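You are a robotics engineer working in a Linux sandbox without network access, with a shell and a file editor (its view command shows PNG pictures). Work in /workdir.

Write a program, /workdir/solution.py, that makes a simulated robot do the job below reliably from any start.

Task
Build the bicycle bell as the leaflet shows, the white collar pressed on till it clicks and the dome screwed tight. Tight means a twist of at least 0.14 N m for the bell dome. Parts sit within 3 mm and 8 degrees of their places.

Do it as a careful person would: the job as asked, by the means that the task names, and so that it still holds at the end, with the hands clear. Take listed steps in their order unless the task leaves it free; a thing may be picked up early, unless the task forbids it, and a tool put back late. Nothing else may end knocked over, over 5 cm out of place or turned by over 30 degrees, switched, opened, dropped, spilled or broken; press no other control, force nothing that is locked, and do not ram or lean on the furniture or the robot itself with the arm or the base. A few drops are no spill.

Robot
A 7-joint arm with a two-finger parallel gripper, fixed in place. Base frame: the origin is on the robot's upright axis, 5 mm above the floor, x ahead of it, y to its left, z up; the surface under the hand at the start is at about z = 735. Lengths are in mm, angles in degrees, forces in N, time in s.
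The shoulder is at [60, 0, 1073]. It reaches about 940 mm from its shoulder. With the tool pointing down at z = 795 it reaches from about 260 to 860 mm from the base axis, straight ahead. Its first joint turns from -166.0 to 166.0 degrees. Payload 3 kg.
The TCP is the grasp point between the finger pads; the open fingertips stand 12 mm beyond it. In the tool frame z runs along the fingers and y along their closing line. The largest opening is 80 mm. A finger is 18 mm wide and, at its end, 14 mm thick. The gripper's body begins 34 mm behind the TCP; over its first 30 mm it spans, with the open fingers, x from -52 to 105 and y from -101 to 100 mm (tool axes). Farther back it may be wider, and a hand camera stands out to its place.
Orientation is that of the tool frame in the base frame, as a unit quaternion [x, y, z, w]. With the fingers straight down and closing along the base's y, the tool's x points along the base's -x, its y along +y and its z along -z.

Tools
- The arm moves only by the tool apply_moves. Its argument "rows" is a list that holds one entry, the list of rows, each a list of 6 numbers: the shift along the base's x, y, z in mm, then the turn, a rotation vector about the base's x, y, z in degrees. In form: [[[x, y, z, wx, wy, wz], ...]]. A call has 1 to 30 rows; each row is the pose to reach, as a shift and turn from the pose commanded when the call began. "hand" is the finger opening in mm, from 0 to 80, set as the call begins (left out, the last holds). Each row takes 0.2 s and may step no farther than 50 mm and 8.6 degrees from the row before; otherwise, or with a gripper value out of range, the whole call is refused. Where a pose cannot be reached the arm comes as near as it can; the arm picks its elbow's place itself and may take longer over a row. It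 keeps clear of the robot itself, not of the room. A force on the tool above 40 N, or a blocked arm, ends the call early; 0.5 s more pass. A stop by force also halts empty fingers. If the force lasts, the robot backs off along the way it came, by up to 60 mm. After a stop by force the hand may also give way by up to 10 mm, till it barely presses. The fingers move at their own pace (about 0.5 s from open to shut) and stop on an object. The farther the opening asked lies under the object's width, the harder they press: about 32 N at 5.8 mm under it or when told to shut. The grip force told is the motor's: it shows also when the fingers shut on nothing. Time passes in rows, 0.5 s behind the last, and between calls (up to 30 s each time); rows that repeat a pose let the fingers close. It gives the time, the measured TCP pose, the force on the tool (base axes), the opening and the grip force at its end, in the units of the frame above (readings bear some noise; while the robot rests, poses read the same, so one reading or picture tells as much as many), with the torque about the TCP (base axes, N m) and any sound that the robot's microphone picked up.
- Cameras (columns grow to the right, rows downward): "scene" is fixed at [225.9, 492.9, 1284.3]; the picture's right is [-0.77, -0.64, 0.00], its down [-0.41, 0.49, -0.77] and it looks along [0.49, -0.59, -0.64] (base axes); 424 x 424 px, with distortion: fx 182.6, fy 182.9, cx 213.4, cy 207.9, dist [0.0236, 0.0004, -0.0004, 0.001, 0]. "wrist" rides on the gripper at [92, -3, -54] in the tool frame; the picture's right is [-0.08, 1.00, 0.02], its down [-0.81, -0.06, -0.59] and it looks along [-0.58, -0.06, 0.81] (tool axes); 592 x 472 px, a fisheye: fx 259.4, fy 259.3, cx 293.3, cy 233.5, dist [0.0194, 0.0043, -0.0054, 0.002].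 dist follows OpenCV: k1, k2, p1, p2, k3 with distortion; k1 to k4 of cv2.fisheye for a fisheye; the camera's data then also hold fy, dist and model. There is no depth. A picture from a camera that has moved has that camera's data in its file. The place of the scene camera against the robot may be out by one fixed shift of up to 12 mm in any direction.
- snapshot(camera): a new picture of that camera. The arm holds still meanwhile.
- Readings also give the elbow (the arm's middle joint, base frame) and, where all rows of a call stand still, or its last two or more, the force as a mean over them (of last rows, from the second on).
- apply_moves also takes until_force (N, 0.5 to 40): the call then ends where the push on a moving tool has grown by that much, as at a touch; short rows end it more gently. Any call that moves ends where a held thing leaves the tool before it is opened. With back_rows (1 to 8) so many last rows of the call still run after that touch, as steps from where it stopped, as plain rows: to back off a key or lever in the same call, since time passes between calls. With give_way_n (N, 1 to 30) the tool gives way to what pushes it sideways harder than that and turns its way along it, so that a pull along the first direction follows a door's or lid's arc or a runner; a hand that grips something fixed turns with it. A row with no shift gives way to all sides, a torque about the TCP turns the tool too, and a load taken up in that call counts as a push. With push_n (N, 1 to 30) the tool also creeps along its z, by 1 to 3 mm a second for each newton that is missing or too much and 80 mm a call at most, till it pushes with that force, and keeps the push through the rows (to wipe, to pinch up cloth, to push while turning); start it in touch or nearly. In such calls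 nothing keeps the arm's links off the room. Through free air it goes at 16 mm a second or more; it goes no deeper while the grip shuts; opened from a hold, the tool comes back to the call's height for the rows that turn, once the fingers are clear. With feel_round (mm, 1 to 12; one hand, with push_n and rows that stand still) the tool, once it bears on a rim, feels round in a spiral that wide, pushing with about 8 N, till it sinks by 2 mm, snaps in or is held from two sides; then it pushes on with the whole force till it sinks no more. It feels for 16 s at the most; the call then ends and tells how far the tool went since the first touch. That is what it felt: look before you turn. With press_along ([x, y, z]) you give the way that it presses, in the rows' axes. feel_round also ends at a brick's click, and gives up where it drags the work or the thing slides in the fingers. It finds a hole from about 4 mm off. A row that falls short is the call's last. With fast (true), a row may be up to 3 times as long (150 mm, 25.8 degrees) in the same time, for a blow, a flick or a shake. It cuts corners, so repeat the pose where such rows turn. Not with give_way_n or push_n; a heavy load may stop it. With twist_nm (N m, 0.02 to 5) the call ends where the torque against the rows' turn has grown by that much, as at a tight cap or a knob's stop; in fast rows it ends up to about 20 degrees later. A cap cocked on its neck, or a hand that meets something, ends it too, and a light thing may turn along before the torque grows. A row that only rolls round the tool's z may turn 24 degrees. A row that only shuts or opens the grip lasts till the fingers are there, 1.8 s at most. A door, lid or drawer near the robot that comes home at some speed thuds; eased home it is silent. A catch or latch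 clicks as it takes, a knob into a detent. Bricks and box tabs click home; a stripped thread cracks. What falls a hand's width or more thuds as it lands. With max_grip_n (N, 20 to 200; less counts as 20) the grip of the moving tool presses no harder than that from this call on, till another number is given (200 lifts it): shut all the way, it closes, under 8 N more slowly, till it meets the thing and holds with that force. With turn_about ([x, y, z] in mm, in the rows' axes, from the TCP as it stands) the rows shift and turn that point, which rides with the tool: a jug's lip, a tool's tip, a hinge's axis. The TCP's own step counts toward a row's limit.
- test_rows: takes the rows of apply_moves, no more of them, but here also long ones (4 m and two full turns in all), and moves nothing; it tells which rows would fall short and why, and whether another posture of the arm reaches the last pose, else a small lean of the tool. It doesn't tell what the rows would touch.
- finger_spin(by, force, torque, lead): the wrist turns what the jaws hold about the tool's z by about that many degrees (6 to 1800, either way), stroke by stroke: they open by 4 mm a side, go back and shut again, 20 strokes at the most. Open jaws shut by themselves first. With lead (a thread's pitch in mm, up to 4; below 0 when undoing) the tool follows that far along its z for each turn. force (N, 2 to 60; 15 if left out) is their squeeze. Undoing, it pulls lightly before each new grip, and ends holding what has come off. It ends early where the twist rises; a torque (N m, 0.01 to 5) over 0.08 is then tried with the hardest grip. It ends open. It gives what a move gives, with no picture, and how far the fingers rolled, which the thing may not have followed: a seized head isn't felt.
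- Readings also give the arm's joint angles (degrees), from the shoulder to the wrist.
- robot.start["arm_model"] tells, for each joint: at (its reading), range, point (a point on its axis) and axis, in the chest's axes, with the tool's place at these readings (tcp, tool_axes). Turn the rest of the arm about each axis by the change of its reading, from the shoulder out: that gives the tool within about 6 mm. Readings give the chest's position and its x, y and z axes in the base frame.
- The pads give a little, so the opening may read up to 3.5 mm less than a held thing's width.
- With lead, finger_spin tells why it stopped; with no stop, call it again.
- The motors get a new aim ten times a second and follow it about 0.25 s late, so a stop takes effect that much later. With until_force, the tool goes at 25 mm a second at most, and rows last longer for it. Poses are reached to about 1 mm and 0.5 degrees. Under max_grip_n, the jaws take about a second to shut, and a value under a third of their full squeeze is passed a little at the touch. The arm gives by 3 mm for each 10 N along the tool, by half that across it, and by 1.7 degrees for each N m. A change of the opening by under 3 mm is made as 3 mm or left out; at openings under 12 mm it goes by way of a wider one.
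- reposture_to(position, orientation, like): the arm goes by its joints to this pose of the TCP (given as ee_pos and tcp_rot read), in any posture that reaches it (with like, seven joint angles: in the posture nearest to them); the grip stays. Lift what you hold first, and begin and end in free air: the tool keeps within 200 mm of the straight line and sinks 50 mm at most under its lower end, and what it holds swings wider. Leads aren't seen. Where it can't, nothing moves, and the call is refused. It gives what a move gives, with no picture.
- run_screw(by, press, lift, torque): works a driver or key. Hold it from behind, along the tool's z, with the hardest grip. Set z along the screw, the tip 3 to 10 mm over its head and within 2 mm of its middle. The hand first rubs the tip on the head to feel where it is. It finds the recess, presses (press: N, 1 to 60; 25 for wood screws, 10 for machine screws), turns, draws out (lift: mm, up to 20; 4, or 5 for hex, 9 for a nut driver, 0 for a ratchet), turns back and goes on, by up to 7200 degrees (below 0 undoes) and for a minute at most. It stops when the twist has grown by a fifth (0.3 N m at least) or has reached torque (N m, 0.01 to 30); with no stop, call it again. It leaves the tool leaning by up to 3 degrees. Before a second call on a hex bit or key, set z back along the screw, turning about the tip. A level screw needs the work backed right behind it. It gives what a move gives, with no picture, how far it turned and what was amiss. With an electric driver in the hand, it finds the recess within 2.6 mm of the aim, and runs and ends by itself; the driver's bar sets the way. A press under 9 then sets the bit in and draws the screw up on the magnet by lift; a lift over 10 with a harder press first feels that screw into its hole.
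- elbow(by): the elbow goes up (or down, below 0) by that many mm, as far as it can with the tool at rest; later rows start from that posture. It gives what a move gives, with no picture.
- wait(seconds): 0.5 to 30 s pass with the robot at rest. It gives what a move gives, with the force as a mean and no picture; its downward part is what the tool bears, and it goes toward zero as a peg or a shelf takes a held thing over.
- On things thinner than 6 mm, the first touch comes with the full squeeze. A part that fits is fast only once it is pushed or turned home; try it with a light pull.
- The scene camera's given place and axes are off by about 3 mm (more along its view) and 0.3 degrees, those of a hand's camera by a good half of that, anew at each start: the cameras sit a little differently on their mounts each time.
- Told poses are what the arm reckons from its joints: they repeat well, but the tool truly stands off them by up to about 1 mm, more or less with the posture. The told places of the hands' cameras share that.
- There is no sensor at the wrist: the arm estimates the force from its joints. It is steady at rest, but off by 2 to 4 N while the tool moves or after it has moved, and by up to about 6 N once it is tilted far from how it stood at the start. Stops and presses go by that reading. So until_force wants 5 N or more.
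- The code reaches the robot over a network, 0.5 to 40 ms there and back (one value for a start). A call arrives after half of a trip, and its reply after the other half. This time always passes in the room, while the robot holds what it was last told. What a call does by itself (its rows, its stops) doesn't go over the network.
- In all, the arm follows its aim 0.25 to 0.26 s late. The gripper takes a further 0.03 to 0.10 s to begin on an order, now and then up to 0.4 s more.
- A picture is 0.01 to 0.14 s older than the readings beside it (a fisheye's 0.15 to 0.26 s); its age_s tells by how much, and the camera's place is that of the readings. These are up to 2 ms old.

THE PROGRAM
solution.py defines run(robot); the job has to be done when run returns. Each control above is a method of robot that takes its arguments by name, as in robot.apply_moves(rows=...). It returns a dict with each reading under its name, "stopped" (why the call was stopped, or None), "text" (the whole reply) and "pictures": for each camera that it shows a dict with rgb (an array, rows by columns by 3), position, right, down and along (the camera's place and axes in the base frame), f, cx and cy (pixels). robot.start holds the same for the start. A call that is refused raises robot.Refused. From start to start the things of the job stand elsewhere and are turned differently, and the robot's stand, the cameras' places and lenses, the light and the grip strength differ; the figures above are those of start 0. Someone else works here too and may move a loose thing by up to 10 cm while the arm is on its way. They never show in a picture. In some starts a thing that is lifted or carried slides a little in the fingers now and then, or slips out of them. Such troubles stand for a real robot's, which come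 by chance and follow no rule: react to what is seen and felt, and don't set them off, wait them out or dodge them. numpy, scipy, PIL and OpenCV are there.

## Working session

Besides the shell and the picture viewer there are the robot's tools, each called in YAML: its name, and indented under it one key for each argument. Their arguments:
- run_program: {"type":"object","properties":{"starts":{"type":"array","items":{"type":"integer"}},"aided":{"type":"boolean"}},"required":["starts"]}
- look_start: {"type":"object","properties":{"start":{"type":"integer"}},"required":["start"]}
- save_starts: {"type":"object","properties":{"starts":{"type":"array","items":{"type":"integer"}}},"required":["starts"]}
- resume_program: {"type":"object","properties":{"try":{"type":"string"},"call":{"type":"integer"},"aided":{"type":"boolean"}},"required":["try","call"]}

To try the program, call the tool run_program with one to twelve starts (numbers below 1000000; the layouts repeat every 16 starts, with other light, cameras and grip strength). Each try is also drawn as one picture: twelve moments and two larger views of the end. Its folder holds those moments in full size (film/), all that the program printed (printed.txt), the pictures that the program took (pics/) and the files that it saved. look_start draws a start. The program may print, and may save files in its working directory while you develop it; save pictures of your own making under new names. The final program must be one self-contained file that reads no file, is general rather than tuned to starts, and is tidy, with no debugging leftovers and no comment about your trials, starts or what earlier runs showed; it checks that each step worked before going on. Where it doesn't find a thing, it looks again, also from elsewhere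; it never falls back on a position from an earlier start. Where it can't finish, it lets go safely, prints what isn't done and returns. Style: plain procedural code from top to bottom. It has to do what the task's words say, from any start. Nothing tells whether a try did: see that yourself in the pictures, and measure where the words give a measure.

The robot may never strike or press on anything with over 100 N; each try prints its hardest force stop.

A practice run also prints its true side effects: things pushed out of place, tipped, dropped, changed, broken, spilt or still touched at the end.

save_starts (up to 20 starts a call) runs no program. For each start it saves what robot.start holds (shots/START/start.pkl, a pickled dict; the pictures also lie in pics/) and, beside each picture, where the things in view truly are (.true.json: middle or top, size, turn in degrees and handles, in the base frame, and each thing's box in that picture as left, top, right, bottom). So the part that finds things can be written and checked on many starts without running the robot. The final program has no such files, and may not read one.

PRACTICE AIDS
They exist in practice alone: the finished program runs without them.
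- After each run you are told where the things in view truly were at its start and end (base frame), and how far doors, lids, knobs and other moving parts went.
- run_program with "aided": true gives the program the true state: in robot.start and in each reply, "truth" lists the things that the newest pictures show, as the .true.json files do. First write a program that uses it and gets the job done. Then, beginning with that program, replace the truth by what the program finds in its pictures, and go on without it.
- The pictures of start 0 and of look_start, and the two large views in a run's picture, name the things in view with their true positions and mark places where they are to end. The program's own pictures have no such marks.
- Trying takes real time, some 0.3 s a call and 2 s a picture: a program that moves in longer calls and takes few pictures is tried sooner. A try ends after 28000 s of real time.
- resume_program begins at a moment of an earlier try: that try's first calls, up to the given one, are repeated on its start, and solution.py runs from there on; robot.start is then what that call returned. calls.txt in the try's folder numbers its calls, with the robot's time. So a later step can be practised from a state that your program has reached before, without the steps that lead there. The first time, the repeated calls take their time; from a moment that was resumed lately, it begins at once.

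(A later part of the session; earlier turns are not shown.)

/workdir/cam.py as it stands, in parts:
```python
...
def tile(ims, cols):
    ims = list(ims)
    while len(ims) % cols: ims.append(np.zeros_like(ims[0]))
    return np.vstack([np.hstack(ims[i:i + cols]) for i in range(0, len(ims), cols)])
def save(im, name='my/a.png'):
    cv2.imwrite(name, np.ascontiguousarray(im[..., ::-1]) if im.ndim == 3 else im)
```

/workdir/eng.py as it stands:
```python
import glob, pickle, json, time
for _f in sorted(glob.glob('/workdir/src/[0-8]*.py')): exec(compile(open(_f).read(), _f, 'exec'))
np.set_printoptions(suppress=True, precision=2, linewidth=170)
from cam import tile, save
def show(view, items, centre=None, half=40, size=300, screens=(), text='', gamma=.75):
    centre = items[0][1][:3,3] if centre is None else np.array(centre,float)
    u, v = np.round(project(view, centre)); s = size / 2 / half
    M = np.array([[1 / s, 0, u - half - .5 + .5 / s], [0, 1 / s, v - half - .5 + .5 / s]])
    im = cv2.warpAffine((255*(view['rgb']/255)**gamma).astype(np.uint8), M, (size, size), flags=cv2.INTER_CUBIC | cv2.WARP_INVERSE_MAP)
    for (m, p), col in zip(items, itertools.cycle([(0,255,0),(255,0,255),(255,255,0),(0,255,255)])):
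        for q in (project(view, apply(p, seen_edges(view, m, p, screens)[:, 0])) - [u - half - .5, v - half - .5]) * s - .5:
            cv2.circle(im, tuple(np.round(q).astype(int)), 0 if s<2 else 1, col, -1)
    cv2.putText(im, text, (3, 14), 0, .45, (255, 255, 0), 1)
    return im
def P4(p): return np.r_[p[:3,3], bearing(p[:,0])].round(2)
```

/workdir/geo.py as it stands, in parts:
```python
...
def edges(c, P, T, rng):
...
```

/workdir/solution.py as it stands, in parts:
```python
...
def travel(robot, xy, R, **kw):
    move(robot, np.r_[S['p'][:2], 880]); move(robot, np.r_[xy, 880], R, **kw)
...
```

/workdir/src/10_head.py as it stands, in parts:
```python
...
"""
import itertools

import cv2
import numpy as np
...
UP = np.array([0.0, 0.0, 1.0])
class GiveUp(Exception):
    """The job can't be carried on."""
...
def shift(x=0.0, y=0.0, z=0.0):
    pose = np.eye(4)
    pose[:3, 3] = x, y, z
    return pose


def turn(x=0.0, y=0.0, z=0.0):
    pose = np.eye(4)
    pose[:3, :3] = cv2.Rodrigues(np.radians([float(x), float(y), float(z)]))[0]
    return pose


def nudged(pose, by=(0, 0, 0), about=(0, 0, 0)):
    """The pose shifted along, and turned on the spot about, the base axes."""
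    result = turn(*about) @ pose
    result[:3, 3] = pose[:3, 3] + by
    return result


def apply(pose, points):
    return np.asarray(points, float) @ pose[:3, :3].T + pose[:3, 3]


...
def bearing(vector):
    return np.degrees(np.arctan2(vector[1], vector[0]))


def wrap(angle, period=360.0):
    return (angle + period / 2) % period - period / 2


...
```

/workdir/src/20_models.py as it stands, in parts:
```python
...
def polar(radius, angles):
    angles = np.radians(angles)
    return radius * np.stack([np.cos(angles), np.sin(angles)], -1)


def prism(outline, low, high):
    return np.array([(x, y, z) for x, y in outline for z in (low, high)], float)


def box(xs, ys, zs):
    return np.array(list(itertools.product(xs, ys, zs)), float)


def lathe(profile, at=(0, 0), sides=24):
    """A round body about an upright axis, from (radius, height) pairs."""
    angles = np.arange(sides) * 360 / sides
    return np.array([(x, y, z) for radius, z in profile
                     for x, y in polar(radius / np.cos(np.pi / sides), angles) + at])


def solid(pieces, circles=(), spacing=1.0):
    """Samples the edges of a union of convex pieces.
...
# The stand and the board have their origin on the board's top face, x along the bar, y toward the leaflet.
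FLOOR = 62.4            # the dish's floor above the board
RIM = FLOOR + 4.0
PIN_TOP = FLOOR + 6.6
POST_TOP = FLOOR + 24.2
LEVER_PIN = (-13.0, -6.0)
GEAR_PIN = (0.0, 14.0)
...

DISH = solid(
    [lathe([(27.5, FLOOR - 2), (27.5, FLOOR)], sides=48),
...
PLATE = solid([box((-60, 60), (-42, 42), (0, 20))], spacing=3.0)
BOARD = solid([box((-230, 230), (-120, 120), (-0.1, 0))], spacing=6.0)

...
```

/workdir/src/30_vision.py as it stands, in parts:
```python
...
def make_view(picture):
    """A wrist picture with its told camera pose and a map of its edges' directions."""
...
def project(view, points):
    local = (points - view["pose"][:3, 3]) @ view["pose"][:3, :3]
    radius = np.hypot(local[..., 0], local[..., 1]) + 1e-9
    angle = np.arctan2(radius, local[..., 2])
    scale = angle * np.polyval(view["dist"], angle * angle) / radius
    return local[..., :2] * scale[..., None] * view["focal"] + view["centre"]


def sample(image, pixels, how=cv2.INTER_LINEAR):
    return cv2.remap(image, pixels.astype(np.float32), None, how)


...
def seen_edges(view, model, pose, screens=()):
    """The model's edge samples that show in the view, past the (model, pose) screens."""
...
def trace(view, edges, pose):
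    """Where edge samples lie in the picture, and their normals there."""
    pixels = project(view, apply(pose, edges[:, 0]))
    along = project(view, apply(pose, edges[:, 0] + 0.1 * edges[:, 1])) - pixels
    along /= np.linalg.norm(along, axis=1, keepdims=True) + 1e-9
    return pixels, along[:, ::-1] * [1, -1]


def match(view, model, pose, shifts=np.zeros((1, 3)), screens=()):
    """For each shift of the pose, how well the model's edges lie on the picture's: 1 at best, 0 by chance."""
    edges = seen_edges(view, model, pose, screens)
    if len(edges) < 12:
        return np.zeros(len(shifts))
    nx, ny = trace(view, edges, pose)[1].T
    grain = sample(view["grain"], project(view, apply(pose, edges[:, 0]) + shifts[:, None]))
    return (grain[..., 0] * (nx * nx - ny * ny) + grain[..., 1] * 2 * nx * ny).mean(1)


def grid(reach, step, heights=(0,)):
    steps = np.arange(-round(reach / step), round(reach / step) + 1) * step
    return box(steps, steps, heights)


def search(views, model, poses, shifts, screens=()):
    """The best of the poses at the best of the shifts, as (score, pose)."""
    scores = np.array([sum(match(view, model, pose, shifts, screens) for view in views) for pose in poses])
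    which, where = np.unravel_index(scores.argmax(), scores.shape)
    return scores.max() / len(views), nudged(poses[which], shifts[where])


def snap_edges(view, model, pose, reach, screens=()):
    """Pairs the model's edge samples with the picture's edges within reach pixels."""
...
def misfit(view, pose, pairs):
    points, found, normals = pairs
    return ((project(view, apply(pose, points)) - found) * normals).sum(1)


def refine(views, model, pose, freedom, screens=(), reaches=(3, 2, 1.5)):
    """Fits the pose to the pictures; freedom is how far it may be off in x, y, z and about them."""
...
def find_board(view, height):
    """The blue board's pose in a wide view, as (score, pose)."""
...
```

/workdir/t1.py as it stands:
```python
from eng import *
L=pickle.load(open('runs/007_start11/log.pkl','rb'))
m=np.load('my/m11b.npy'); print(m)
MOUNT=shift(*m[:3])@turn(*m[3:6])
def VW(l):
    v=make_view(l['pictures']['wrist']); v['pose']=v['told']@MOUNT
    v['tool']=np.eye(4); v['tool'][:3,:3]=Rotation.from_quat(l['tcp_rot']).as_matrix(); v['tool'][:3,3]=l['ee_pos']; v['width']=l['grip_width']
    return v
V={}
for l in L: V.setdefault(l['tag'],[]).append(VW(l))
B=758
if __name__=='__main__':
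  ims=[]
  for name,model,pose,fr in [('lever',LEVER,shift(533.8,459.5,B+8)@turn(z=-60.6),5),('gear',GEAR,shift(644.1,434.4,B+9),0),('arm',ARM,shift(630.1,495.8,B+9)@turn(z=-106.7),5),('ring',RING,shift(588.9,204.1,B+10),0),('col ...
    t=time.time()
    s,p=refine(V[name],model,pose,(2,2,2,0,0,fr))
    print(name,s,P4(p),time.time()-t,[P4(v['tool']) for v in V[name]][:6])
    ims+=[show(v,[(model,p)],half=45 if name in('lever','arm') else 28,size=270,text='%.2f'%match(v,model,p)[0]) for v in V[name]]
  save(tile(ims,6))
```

View /workdir/my/a.png

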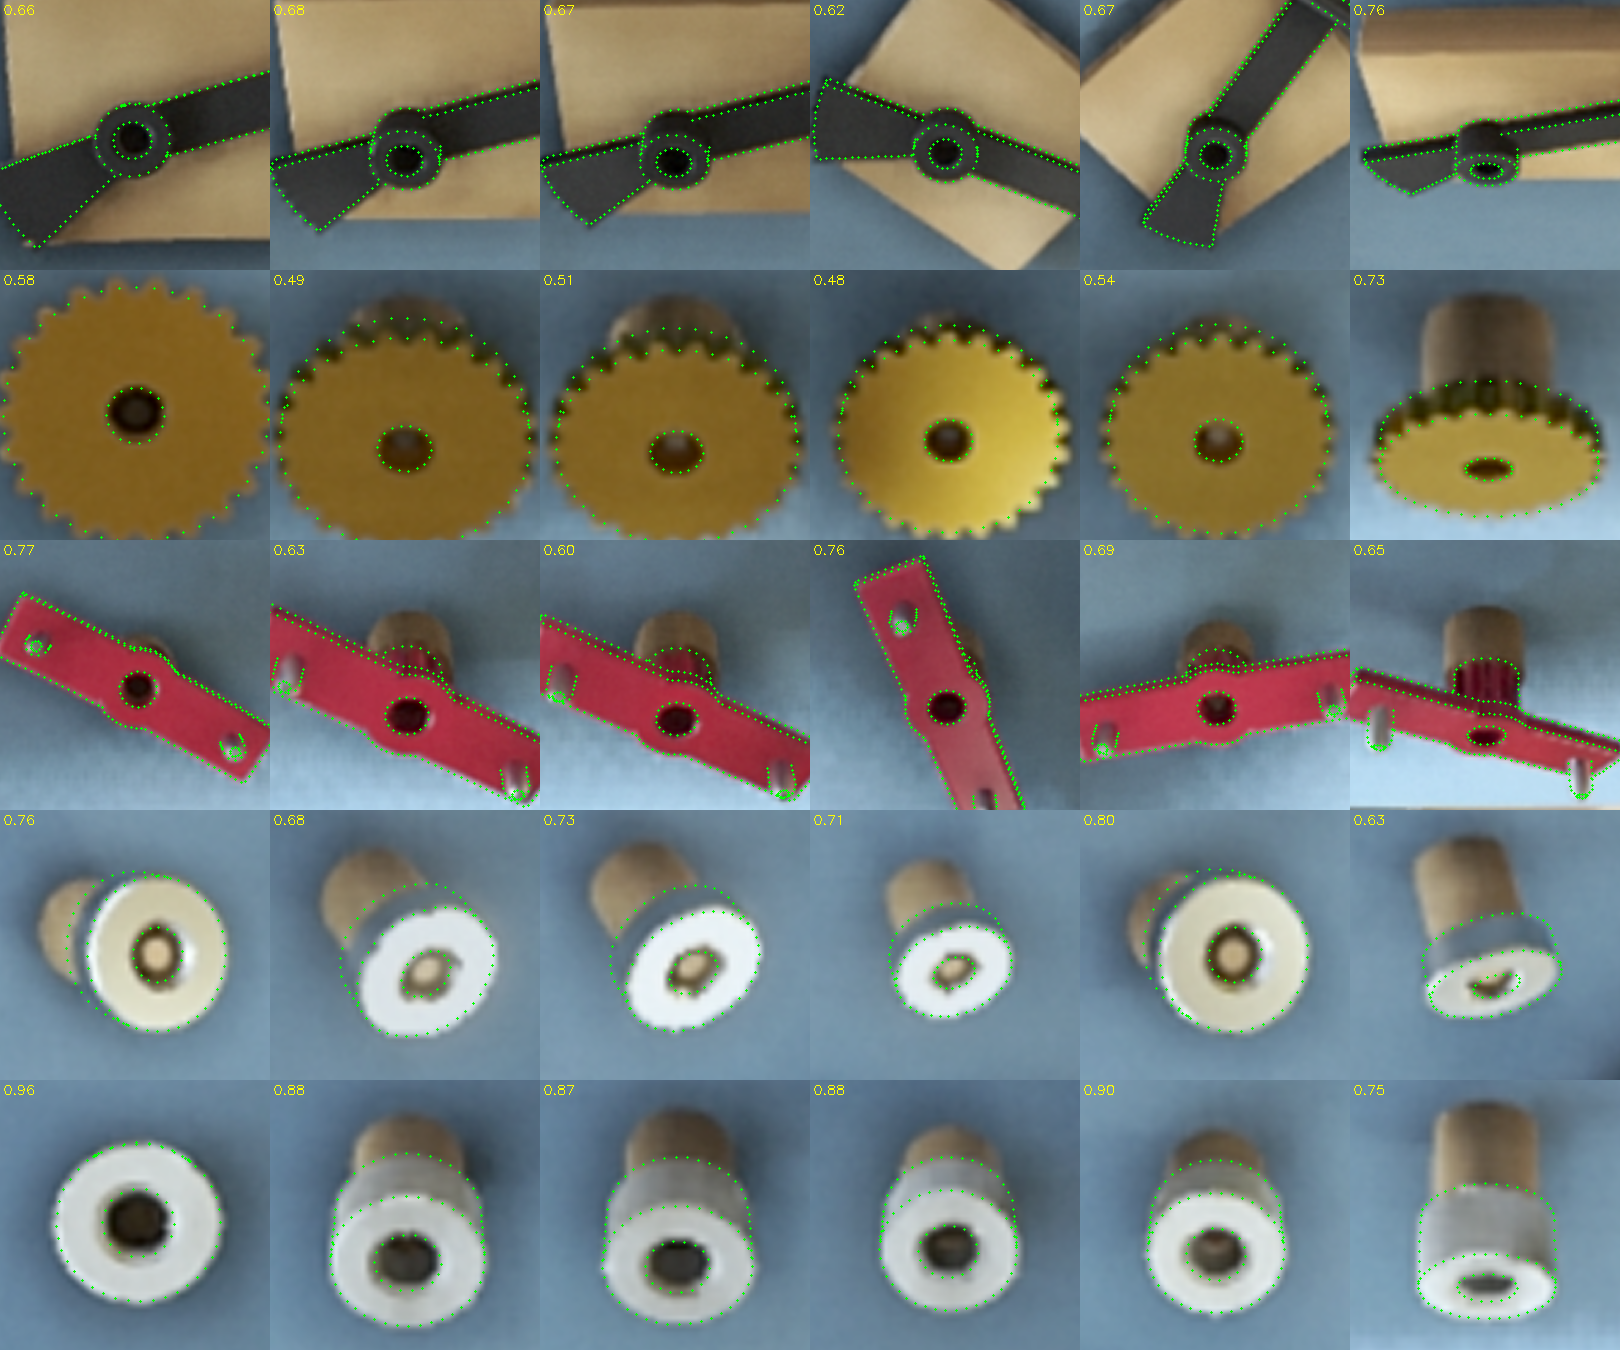

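```bash
cd /workdir && cat > t2.py <<'E'
from t1 import *
s,p=refine(V['base'],DISH,shift(628.6,322.9,B)@turn(z=-77),(2,2,2,0,0,3)); print(s,P4(p))
ims=[show(v,[(DISH,p),(PLATE,p)],centre=apply(p,[0,0,FLOOR]),half=130,size=400,text='%.2f'%match(v,DISH,p)[0]) for v in V['base'][:8]]
for v in V['base']: print(P4(v['tool']), match(v,DISH,p))
s,p=refine(V['dome'],DOME,shift(732,149.4,B),(2,2,2,0,0,0)); print(s,P4(p))
ims+=[show(v,[(DOME,p)],half=110,size=400,text='%.2f'%match(v,DOME,p)[0]) for v in V['dome'][:4]]
save(tile(ims,4))
E
python3 t2.py
```

```text
[  0.07   2.39  -1.95  -0.11  -0.05  -0.11 689.82 234.33 775.22 601.41 149.69 771.78 628.61 322.88 824.38  27.47]
0.6138037503767618 [628.55 322.91 758.02 -76.84]
[ 701.9  338.9  882.8 -166.9] [0.67]
[ 658.7  328.9  867.7 -166.9] [0.58]
[ 651.   326.9  866.2 -166.9] [0.7]
[ 646.7   346.1   883.3  -127.38] [0.59]
[655.6  308.1  883.1  153.29] [0.62]
[ 629.2   322.1   872.8  -167.42] [0.58]
[ 634.7   341.2   872.9  -106.93] [0.61]
[615.4  336.4  873.2  -47.03] [0.66]
[609.6  325.6  873.1   -9.87] [0.58]
[ 641.2   337.9   872.6  -130.05] [0.6]
[642.9  306.9  873.5  132.97] [0.56]
[631.1  301.6  872.6   95.27] [0.61]
0.7614399410335148 [732.   149.22 758.59   0.  ]
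```

View /workdir/my/a.png

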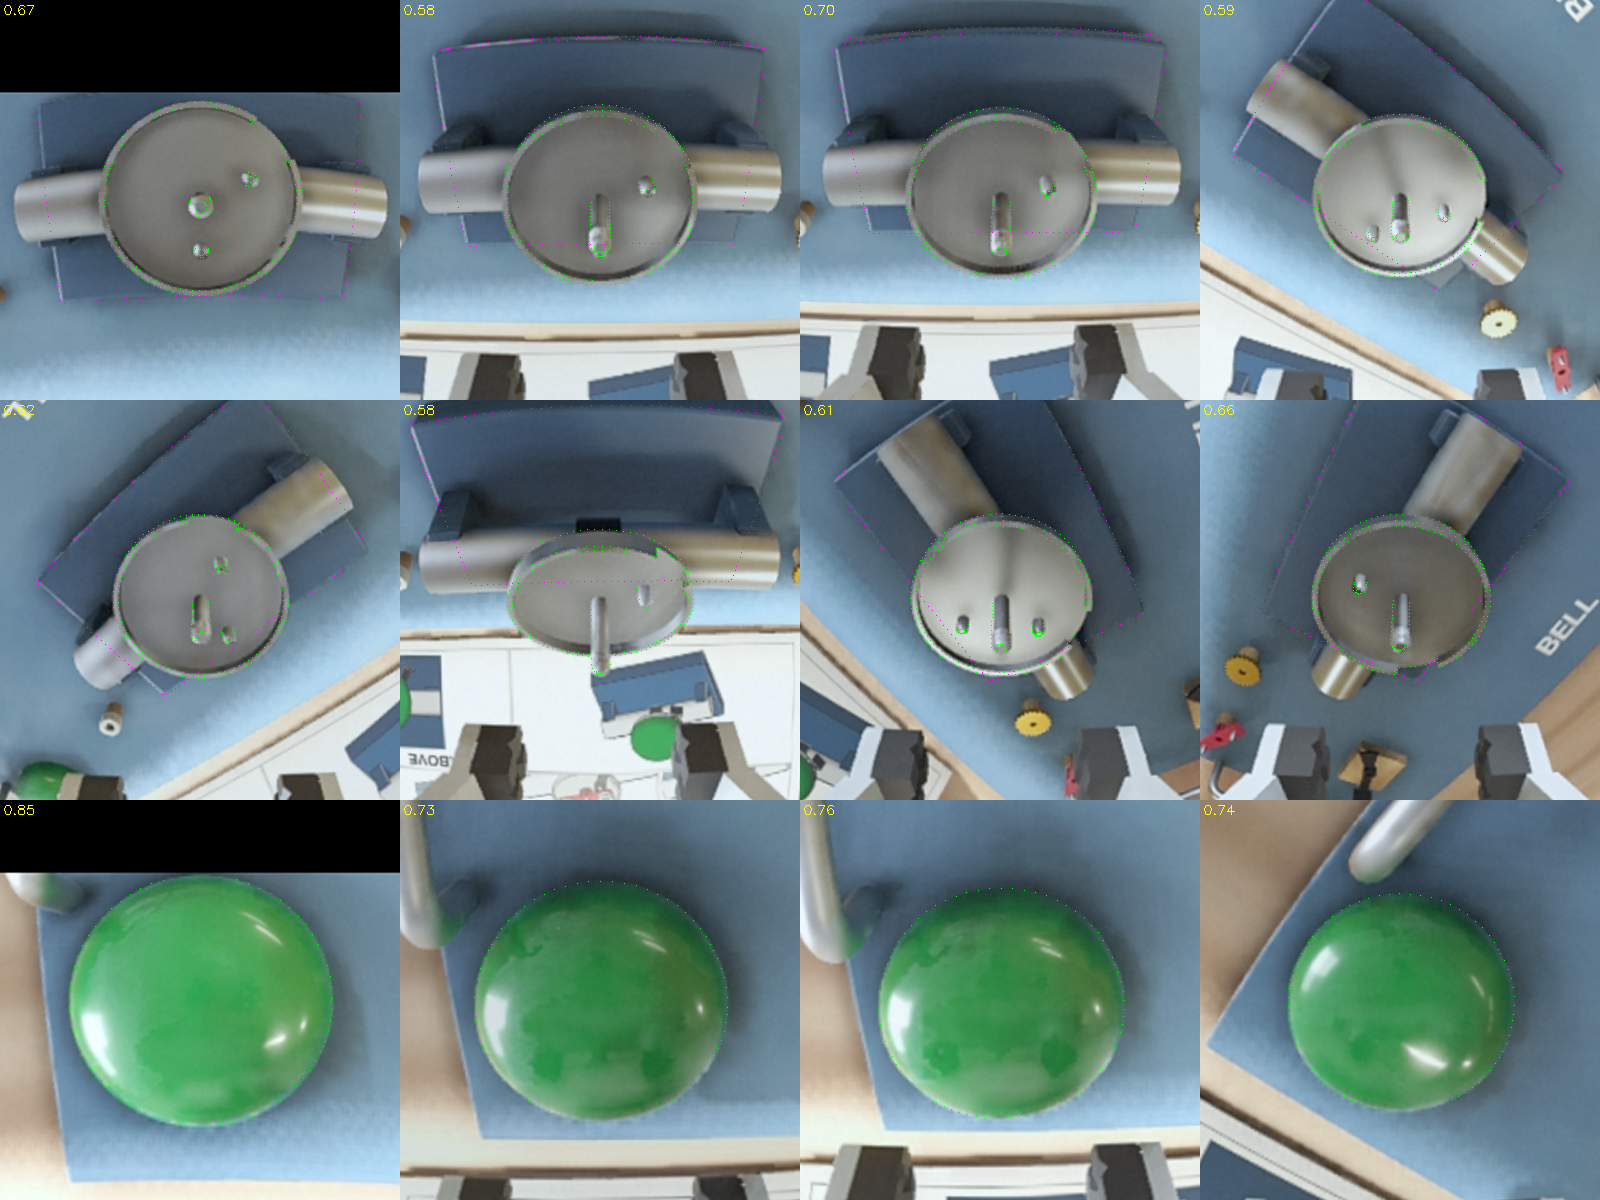

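```bash
cd /workdir && cat > t3.py <<'E'
from t1 import *
vs=V['fingers']+[V['base'][7],V['base'][8]]
ims=[]
for v in vs:
    print(v['width'],P4(v['tool']))
    for s in (-1,1):
        c=apply(v['tool'],[0,s*(v['width']/2+5),0])
        Fm=solid([box((-9,9),(s*v['width']/2,s*(v['width']/2+14)),(-12,12.5))],spacing=2)
        ims.append(show(v,[(Fm,v['tool'])],centre=c,half=45,size=400,gamma=.6))
save(tile(ims,4))
E
python3 t3.py
```

```text
[  0.07   2.39  -1.95  -0.11  -0.05  -0.11 689.82 234.33 775.22 601.41 149.69 771.78 628.61 322.88 824.38  27.47]
80.2 [456.1  179.7  887.6  -47.54]
39.9 [456.1  179.7  887.6  -46.41]
19.0 [456.   179.6  888.6  -46.92]
0.0 [456.6  179.9  887.4  -47.18]
39.9 [615.4  336.4  873.2  -47.03]
39.9 [609.6  325.6  873.1   -9.87]
```

View /workdir/my/a.png

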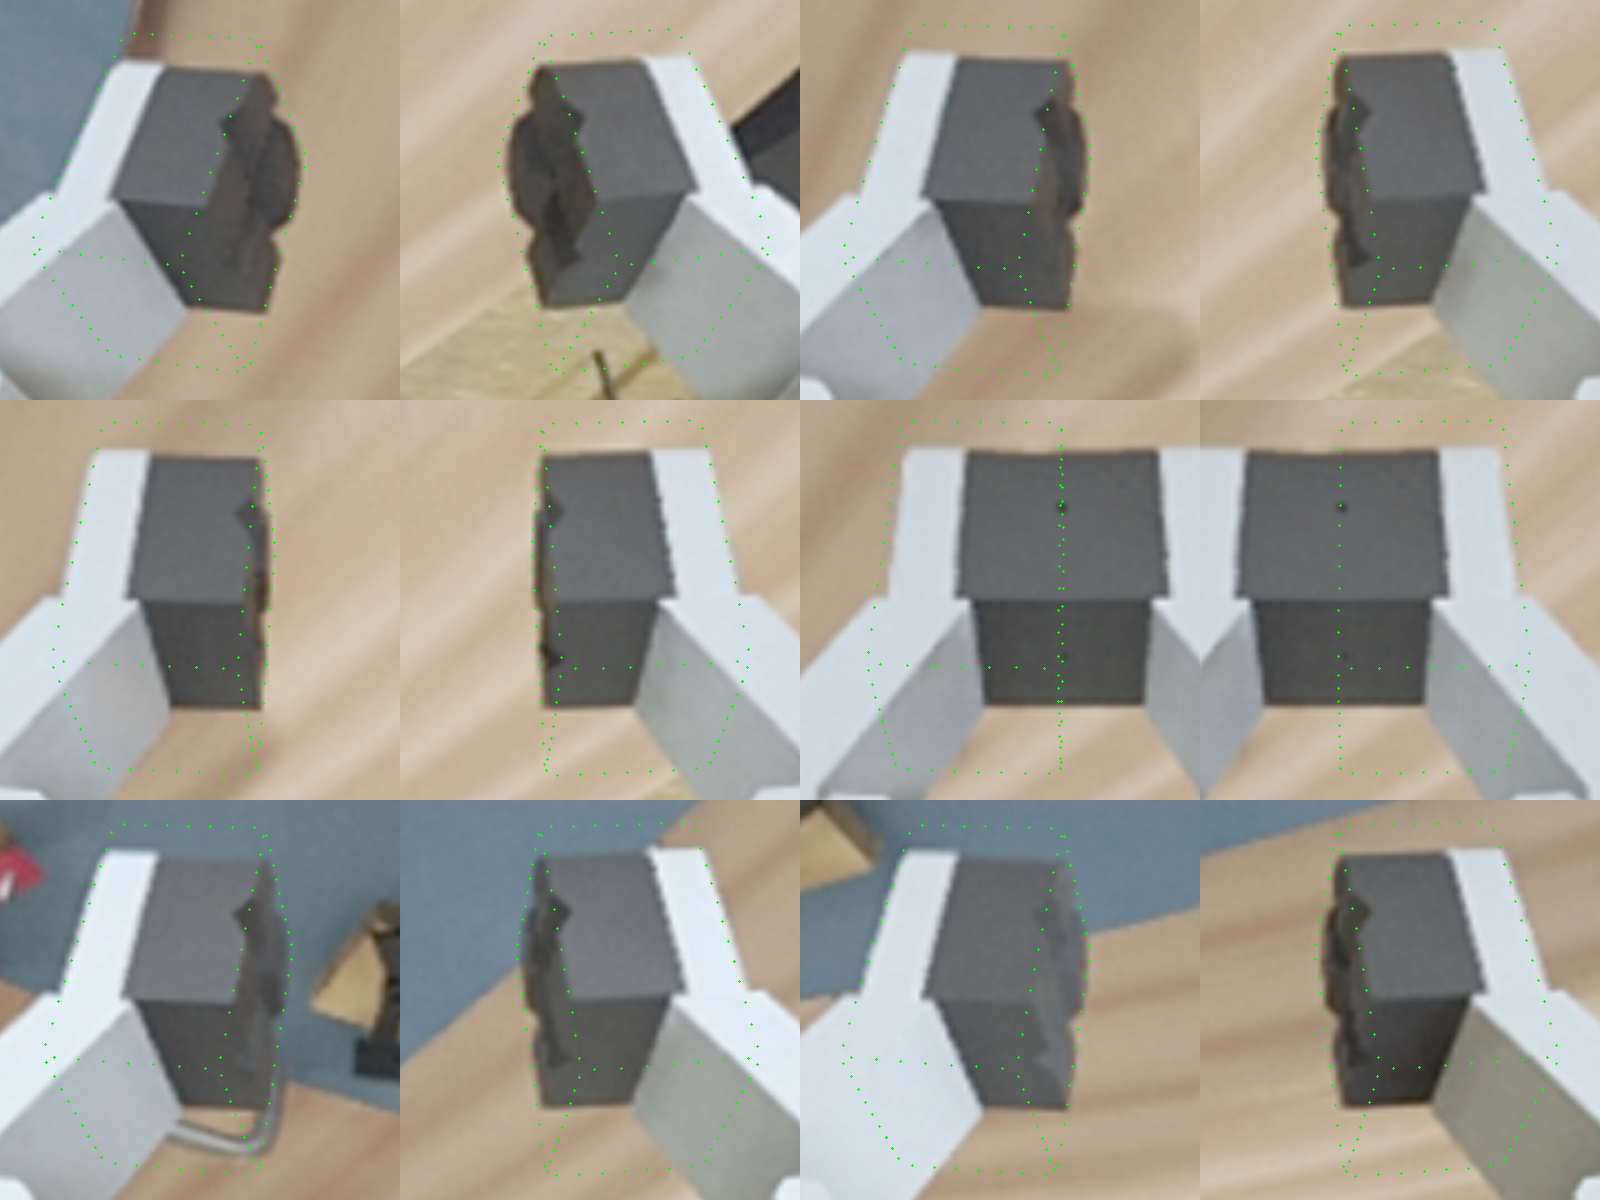

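```bash
cd /workdir && ls runs/012_start11 runs/012_start11/film && python3 -c "
import pickle,numpy as np
for s in (0,1,5,7,12):
    S=pickle.load(open(f'shots/{s}/start.pkl','rb')); print(s,S['chest position'],S['ee_pos'],S['arm_model']['joints'][1] if 'joints' in S['arm_model'] else '')
print(S['arm_model'])
import cv2,glob
fs=sorted(glob.glob('runs/012_start11/film/*'))
ims=[cv2.imread(f) for f in fs]; print([i.shape for i in ims])
"
```

```text
runs/012_start11:
calls.txt
film
film.png
log.pkl
pics
printed.txt
solution.py

runs/012_start11/film:
00_0s.png
01_24s.png
02_41s.png
03_66s.png
04_89s.png
05_105s.png
06_131s.png
07_156s.png
08_194s.png
09_240s.png
10_282s.png
11_331s.png
0 [0.1, 0.2, 1073.0] [371.8, -63.1, 1073.5] 
1 [-0.2, 0.1, 1073.0] [398.5, -103.5, 1006.9] 
5 [0.2, -0.1, 1072.9] [225.2, 421.6, 1082.3] 
7 [-0.0, -0.1, 1073.1] [399.9, -263.0, 1047.2] 
12 [-0.1, 0.1, 1072.9] [434.4, 216.1, 1037.5] 
{'at': [28.48, -17.59, 1.48, 142.87, 0.51, 54.78, 29.57], 'range': [[-164.0, 164.0], [-99.0, 99.0], [-164.0, 164.0], [6.0, 174.0], [-164.0, 164.0], [-33.0, 179.0], [-209.0, 119.0]], 'point': [[60.0, 0.0, 0.0], [60.0, 0.0, 0.0], [-24.0, -45.5, 301.2], [44.1, -6.2, 326.1], [357.8, 172.7, 171.7], [357.8, 172.7, 171.7], [434.3, 216.0, 64.6]], 'axis': [[0.0, 0.0, 1.0], [-0.4768, 0.879, 0.0], [-0.2657, -0.1441, 0.9532], [-0.4982, 0.867, -0.0078], [0.71, 0.4028, -0.5776], [-0.4938, 0.8696, -0.0006], [-0.0006, -0.001, -1.0]], 'slides': [False, False, False, False, False, False, False], 'tcp': [434.2, 215.9, -35.4], 'tool_axes': [[-1.0, -0.0004, 0.0006], [-0.0004, 1.0, -0.001], [-0.0006, -0.001, -1.0]]}
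[(400, 640, 3), (400, 640, 3), (400, 640, 3), (400, 640, 3), (400, 640, 3), (400, 640, 3), (400, 640, 3), (400, 640, 3), (400, 640, 3), (400, 640, 3), (400, 640, 3), (400, 640, 3)]
```

```bash
cd /workdir && python3 -c "
import cv2,glob,numpy as np
from cam import tile
fs=sorted(glob.glob('runs/012_start11/film/*'))
cv2.imwrite('my/a.png',tile([cv2.imread(fs[i]) for i in (1,2,4,6,8,10)],2))
"
```

```text
(no output)
```

View /workdir/my/a.png

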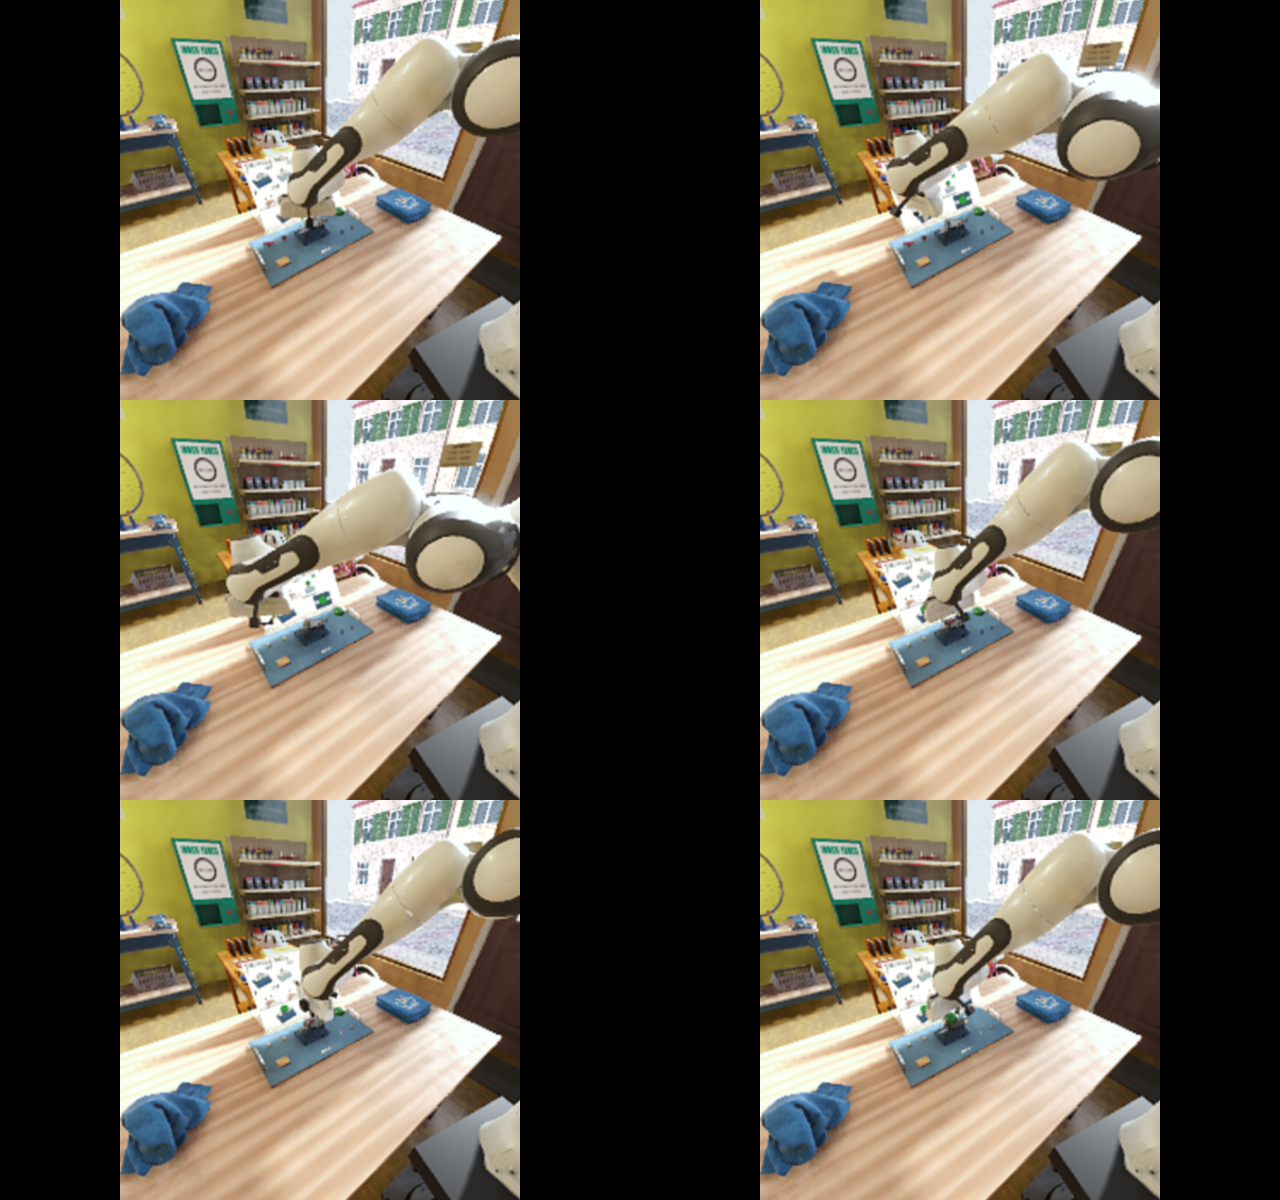

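```bash
cd /workdir && cat > t4.py <<'E'
from t1 import *
from scipy.optimize import minimize
def fitpar(build,x0,items,step=.5,reach=2):
    # items: list of (view, pose); coordinate search on mean robust misfit
    def cost(x):
        m=build(x); r=[]
        for v,p,sc in items:
            e=seen_edges(v,m,p,sc)
            if len(e)<3: continue
            px,n=trace(v,e,p)
            a=sample(v['tone'],np.stack([px-.7*n,px+.7*n],1),cv2.INTER_CUBIC)
            r.append(np.sqrt(np.linalg.norm(a[:,0]-a[:,1],axis=1)).mean())
        return -np.mean(r)
    x=np.array(x0,float); c=cost(x)
    for st in (step*4,step*2,step,step/2,step/4):
        for it in range(4):
            ch=False
            for i in range(len(x)):
                for s in (-st,st):
                    y=x.copy(); y[i]+=s; d=cost(y)
                    if d<c: x,c,ch=y,d,True
            if not ch: break
    return x,c
if __name__=='__main__':
  def finger(x):
    hw,top,r,pad,back=x
    prof=[(s*(hw-r+r*np.cos(a)),12-r+r*np.sin(a)) for s in (-1,1) for a in np.radians([0,30,60,90])]+[(-hw,top),(hw,top)]
    return solid([np.array([(px,y,pz) for px,pz in prof for y in (0,pad)])],spacing=1)
  items=[(v,v['tool']@turn(z=a)@shift(y=v['width']/2),()) for v in V['fingers']+V['base'][6:9] for a in (0,180)]
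  x,c=fitpar(finger,[8.75,-5.8,5,8.5,14],items,.25); print(x,c)
  ims=[show(v,[(finger(x),p)],centre=apply(p,[0,5,0]),half=35,size=400,gamma=.6) for v,p,_ in items[:8]]
  S=shift(628.55,322.91,B)@turn(z=-76.84)
  bar=lambda x: solid([apply(shift(z=x[2])@turn(y=90),lathe([(x[1],-x[0]),(x[1],x[0])]))],spacing=3)
  xb,c=fitpar(bar,[60,11,42],[(v,S,[(DISH,S)]) for v in V['base']]); print('bar',xb,c)
  plate=lambda x: solid([box((-x[0],x[0]),(-x[1],x[1]),(0,x[2]))],spacing=3)
  xp,c=fitpar(plate,[60,42,20],[(v,S,[(DISH,S),(bar(xb),S)]) for v in V['base']]); print('plate',xp,c)
  ims+=[show(v,[(bar(xb),S),(plate(xp),S)],centre=apply(S,[0,0,40]),half=150,size=400,screens=[(DISH,S)]) for v in V['base'][4:8]]
  save(tile(ims,4))
E
time python3 t4.py
```

```text
[  0.07   2.39  -1.95  -0.11  -0.05  -0.11 689.82 234.33 775.22 601.41 149.69 771.78 628.61 322.88 824.38  27.47]
[ 8.94 -5.49  5.19  8.69 14.  ] -5.487825
bar [58.12 10.62 44.  ] -5.8617167
plate [58.88 41.88 18.88] -3.7049716
real	0m6.672s
user	0m5.922s
sys	0m0.663s
```

View /workdir/my/a.png

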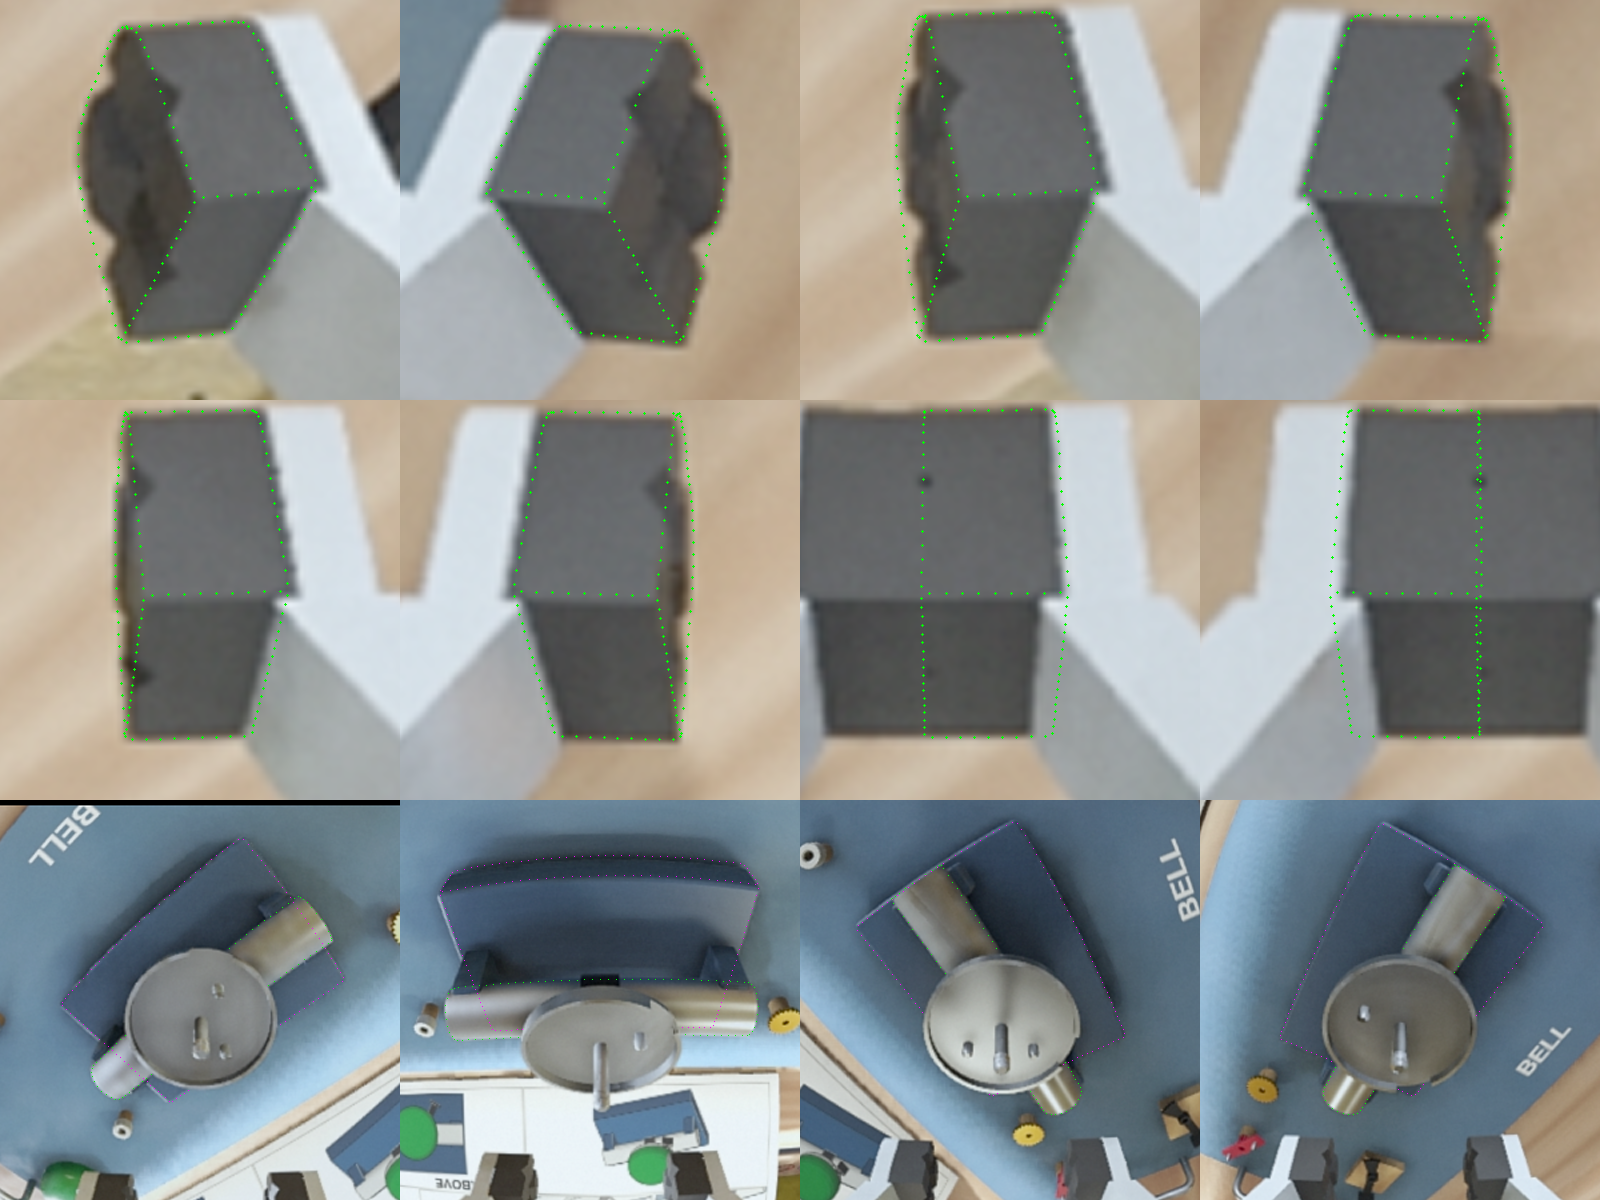

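```bash
cd /workdir
python3 - <<'E'
import re
s=open('/workdir/src/20_models.py').read()
a=s.index('DISH = solid('); b=s.index('BOARD = solid')
s=s[:a]+'''STAND = solid(
    [box((-59, 59), (-42, 42), (0, PLATE_TOP)),
     apply(shift(z=44) @ turn(y=90), lathe([(10.8, -58), (10.8, 58)])),
     lathe([(27.5, FLOOR - 2), (27.5, FLOOR)], sides=48),
     lathe([(2.5, FLOOR), (2.5, POST_TOP - 1.5), (1.3, POST_TOP)], sides=16)]
    + [lathe([(1.8, FLOOR), (1.8, PIN_TOP - 1.5), (0.8, PIN_TOP)], pin, 12) for pin in (LEVER_PIN, GEAR_PIN)]
    + [prism([*polar(26.0, [a, a + 8]), *polar(27.55, [a, a + 8])], FLOOR, RIM) for a in range(238, 566, 8)],
    spacing=2.5)
'''+s[b:]
s=s.replace("FLOOR = 62.4 ","PLATE_TOP = 19.5\nFLOOR = 62.4 ")
s=s.rstrip()+'''

# A finger's pad, in tool axes, with its face at y = 0. Its end is rounded.
TIP = 12.0
CORNER = 5.2
PAD_OUTLINE = [(side * x, z) for side in (-1, 1)
               for x, z in [(8.9, -5.6), *(polar(CORNER, [0, 30, 60, 90]) + (8.9 - CORNER, TIP - CORNER))]]
PAD = solid([np.array([(x, y, z) for x, z in PAD_OUTLINE for y in (0, 8.7)])])


'''
open('/workdir/src/20_models.py','w').write(s)
s=open('/workdir/src/30_vision.py').read()
s=s.replace('''    nx, ny = trace(view, edges, pose)[1].T
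    grain = sample(view["grain"], project(view, apply(pose, edges[:, 0]) + shifts[:, None]))
    return (grain[..., 0] * (nx * nx - ny * ny) + grain[..., 1] * 2 * nx * ny).mean(1)
''','''    edges = edges[::1 + len(edges) // 200]
    nx, ny = trace(view, edges, pose)[1].T
    scores = []
    for some in np.array_split(shifts, 1 + len(shifts) // 2000):
        grain = sample(view["grain"], project(view, apply(pose, edges[:, 0]) + some[:, None]))
        scores.append((grain[..., 0] * (nx * nx - ny * ny) + grain[..., 1] * 2 * nx * ny).mean(1))
    return np.concatenate(scores)
''')
open('/workdir/src/30_vision.py','w').write(s)
s=open('/workdir/src/10_head.py').read()
s=s.replace("import itertools\n","import itertools\nfrom types import SimpleNamespace\n")
s=s.rstrip()+'''


def difference(start, goal):
    """The shift and the rotation vector, in base axes, that lead from one pose to the other."""
    spin = Rotation.from_matrix(goal[:3, :3] @ start[:3, :3].T).as_rotvec(degrees=True)
    return np.r_[goal[:3, 3] - start[:3, 3], spin]


def hand_pose(point, heading, lean=0.0):
    """Fingers down at the point, the camera looking toward heading; lean swings the fingers that way."""
    return shift(*point) @ turn(z=heading) @ turn(y=180 - lean)


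def heading_of(tool):
    return bearing(tool[:, 1]) - 90


'''
open('/workdir/src/10_head.py','w').write(s)
E
cat > src/40_motion.py <<'E'
# ---------------------------------------------------------------- moving

def note(job, reading):
    job.reading = reading
    job.tool = shift(*reading["ee_pos"])
    job.tool[:3, :3] = Rotation.from_quat(reading["tcp_rot"]).as_matrix()
    return reading


def step(job, change, hold=0, **options):
    """Shifts and turns the tool with a gentle start and end; hold rows of rest follow."""
    change = np.asarray(change, float)
    length, angle = np.linalg.norm(change[:3]), np.linalg.norm(change[3:])
    count = int(np.ceil(max(1, length / 30, angle / 5.3, np.sqrt(length / 3))))
    if count + hold > 30:
        step(job, change / 2, **options)
        return step(job, change / 2, hold, **options)
    shares = np.r_[(1 - np.cos(np.linspace(0, np.pi, count + 1)[1:])) / 2, np.ones(hold)]
    return note(job, job.robot.apply_moves(rows=[np.outer(shares, change).tolist()], **options))


def wrist_turn(tool):
    """The heading against the arm's plane, counted within the last joint's travel."""
    return wrap(heading_of(tool) - bearing(tool[:, 3]) - 45) + 45


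def move(job, goal, hold=0, **options):
    swing = wrist_turn(goal) - wrist_turn(job.tool)
    if abs(swing) > 130:
        step(job, [0, 0, 0, 0, 0, swing - np.sign(swing) * 110], **options)
    return step(job, difference(job.tool, goal), hold, **options)


def align(job, goal, slack=0.7):
    """Moves, then works off what the joints' stickiness left over; slack is allowed in height."""
    move(job, goal, hold=4)
    for attempt in range(8):
        rest = difference(job.tool, goal)
        if np.hypot(*rest[:2]) < 0.3 + 0.04 * attempt and abs(rest[2]) < slack:
            break
        step(job, 0.8 * rest, hold=3)


def look(job, place=None, **options):
    """A wrist view, taken once the arm has come to rest."""
    if place is not None:
        move(job, place, **options)
    note(job, job.robot.wait(seconds=1.0))
    view = make_view(job.robot.snapshot(camera="wrist")["pictures"]["wrist"])
    view["pose"] = view["told"] @ job.mount
    view["pads"] = [job.tool @ turn(z=side) @ shift(y=job.reading["grip_width"] / 2) for side in (0, 180)]
    return view


E
cat > src/50_survey.py <<'E'
# ---------------------------------------------------------------- finding the work

def overview(job, across=0.0):
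    return look(job, job.board @ hand_pose((across, -40, 210), 90), hand=80)


def survey(job):
    """Finds the board, looking round if need be, and the stand on it."""
    for around in (None, 0, 40, -40, 80, -80, 120, -120):
        place = None if around is None else hand_pose([*polar(500, around), TABLE + 340], around)
        score, job.board = find_board(look(job, place, hand=80), TABLE + BOARD_THICKNESS)
        if score > 0.3:
            view = overview(job)
            score, job.board = find_board(view, job.board[2, 3])
        if score > 0.4:
            break
    else:
        raise GiveUp("the board with the parts wasn't found")
    poses = [job.board @ shift(y=10) @ turn(z=yaw) for yaw in (-3, 0, 3)]
    job.stand = refine([view], STAND, search([view], STAND, poses, grid(15, 1.2, (-8, 0, 8)))[1], (3, 3, 6, 0, 0, 3))[1]


def calibrate(job):
    """Views the stand from several sides; solves for its pose and for the camera's true seat on the hand."""
    sights = []
    for heading in (90, 10, 160, 230):
        view = look(job, job.stand @ turn(z=heading) @ hand_pose((20, 0, POST_TOP + 40), 0), hand=60)
        rough = search([view], STAND, [job.stand], grid(10, 0.7, (-6, -3, 0, 3, 6)))[1]
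        score, pose = refine([view], STAND, rough, (2, 2, 3, 0, 0, 2))
        job.stand[2, 3] = pose[2, 3]
        sights.append((view, STAND, None, pose))
        for pad in view["pads"]:
            rough = search([view], PAD, [pad], grid(8, 0.5))[1]
            sights.append((view, PAD, pad, refine([view], PAD, rough, (2, 2, 2, 0, 0, 0))[1]))

    def settle(change):
        job.mount = shift(*change[:3]) @ turn(*change[3:6])
        for view, *_ in sights:
            view["pose"] = view["told"] @ job.mount
        job.stand = nudged(pose, change[6:9], change[9] * UP)
        return [job.stand if fixed is None else fixed for _, _, fixed, _ in sights]

    def residuals(change):
        return np.concatenate([0.3 * change[:3], 3 * change[3:6]] + [
            misfit(sight[0], placed, pair) for sight, placed, pair in zip(sights, settle(change), pairs)])

    change, places = np.zeros(10), [sight[3] for sight in sights]
    for reach in (2, 2, 1.5):
        pairs = [snap_edges(view, model, placed, reach) for (view, model, *_), placed in zip(sights, places)]
        change = least_squares(residuals, change, loss="soft_l1", f_scale=0.3).x
        places = settle(change)


E
sed -i 's/^PLATE_TOP = 19.5/TABLE = 735.0           # roughly, in the base frame\nBOARD_THICKNESS = 12.0\nPLATE_TOP = 19.5/' src/20_models.py
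cat > collect.py <<'E'
import pickle, time
LOG=[]; TAG=['']
_look=look
def look(job, place=None, **o):
    class R:
        def __getattr__(s,k): return getattr(rb,k)
        def snapshot(s,**k):
            r=rb.snapshot(**k); LOG.append(dict(job.reading,tag=TAG[0],pictures=r['pictures'],truth=r.get('truth'))); return r
    rb=job.robot; job.robot=R()
    try: return _look(job,place,**o)
    finally: job.robot=rb
def P4(p): return np.r_[p[:3,3], bearing(p[:,0])].round(2).tolist()
def run(robot):
    job=SimpleNamespace(robot=robot,mount=np.eye(4)); note(job,robot.start)
    out={'log':LOG}
    try:
        TAG[0]='survey'; survey(job); print('board',P4(job.board),'stand',P4(job.stand)); out['board0']=job.board.copy(); out['stand0']=job.stand.copy()
        TAG[0]='cal'; calibrate(job); print('stand',P4(job.stand),difference(np.eye(4),job.mount).round(2))
        out['stand']=job.stand; out['mount']=job.mount
        job.board=job.stand@shift(y=-10)
        TAG[0]='side'
        for x in (-150,150): look(job,job.board@hand_pose((x,-20,130),90),hand=80)
        T={t['name']:t for l in LOG for t in l['truth']}
        TAG[0]='part'
        for n,p in [('dome',T['bell dome']['centre']),('collar',(100,50)),('ring',(136,-54)),('gear',(-105,50)),('arm',(-168,50)),('lever',T['thumb lever']['centre'])]:
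            p=apply(job.board,[*p,0]) if len(p)==2 else np.r_[p[:2],job.board[2,3]]
            TAG[0]=n; h=bearing(p)+(0 if n in('ring','lever') else 110)
            look(job,shift(*p)@turn(z=h)@hand_pose((35,0,85 if n!='ring' else 112),0))
            step(job,[0,0,job.board[2,3]+115-job.tool[2,3],0,0,0])
        move(job,job.board@hand_pose((0,-92,115),90),hand=20)
        align(job,job.board@hand_pose((0,-92,16),90))
        f0=job.reading['force'][2]; zs=[]
        for i in range(12):
            r=step(job,[0,0,-.9,0,0,0],1); zs.append((round(job.tool[2,3]-job.board[2,3],1).item(),round(r['force'][2]-f0,1)))
            if r['force'][2]-f0>7: break
        print(zs[-4:]); out['touch']=zs
        step(job,[0,0,40,0,0,0])
    finally:
        pickle.dump(out,open('log.pkl','wb'))
E
cat src/[0-8]*.py collect.py > solution.py && python3 -c "import solution"
```

```text
(no output)
```

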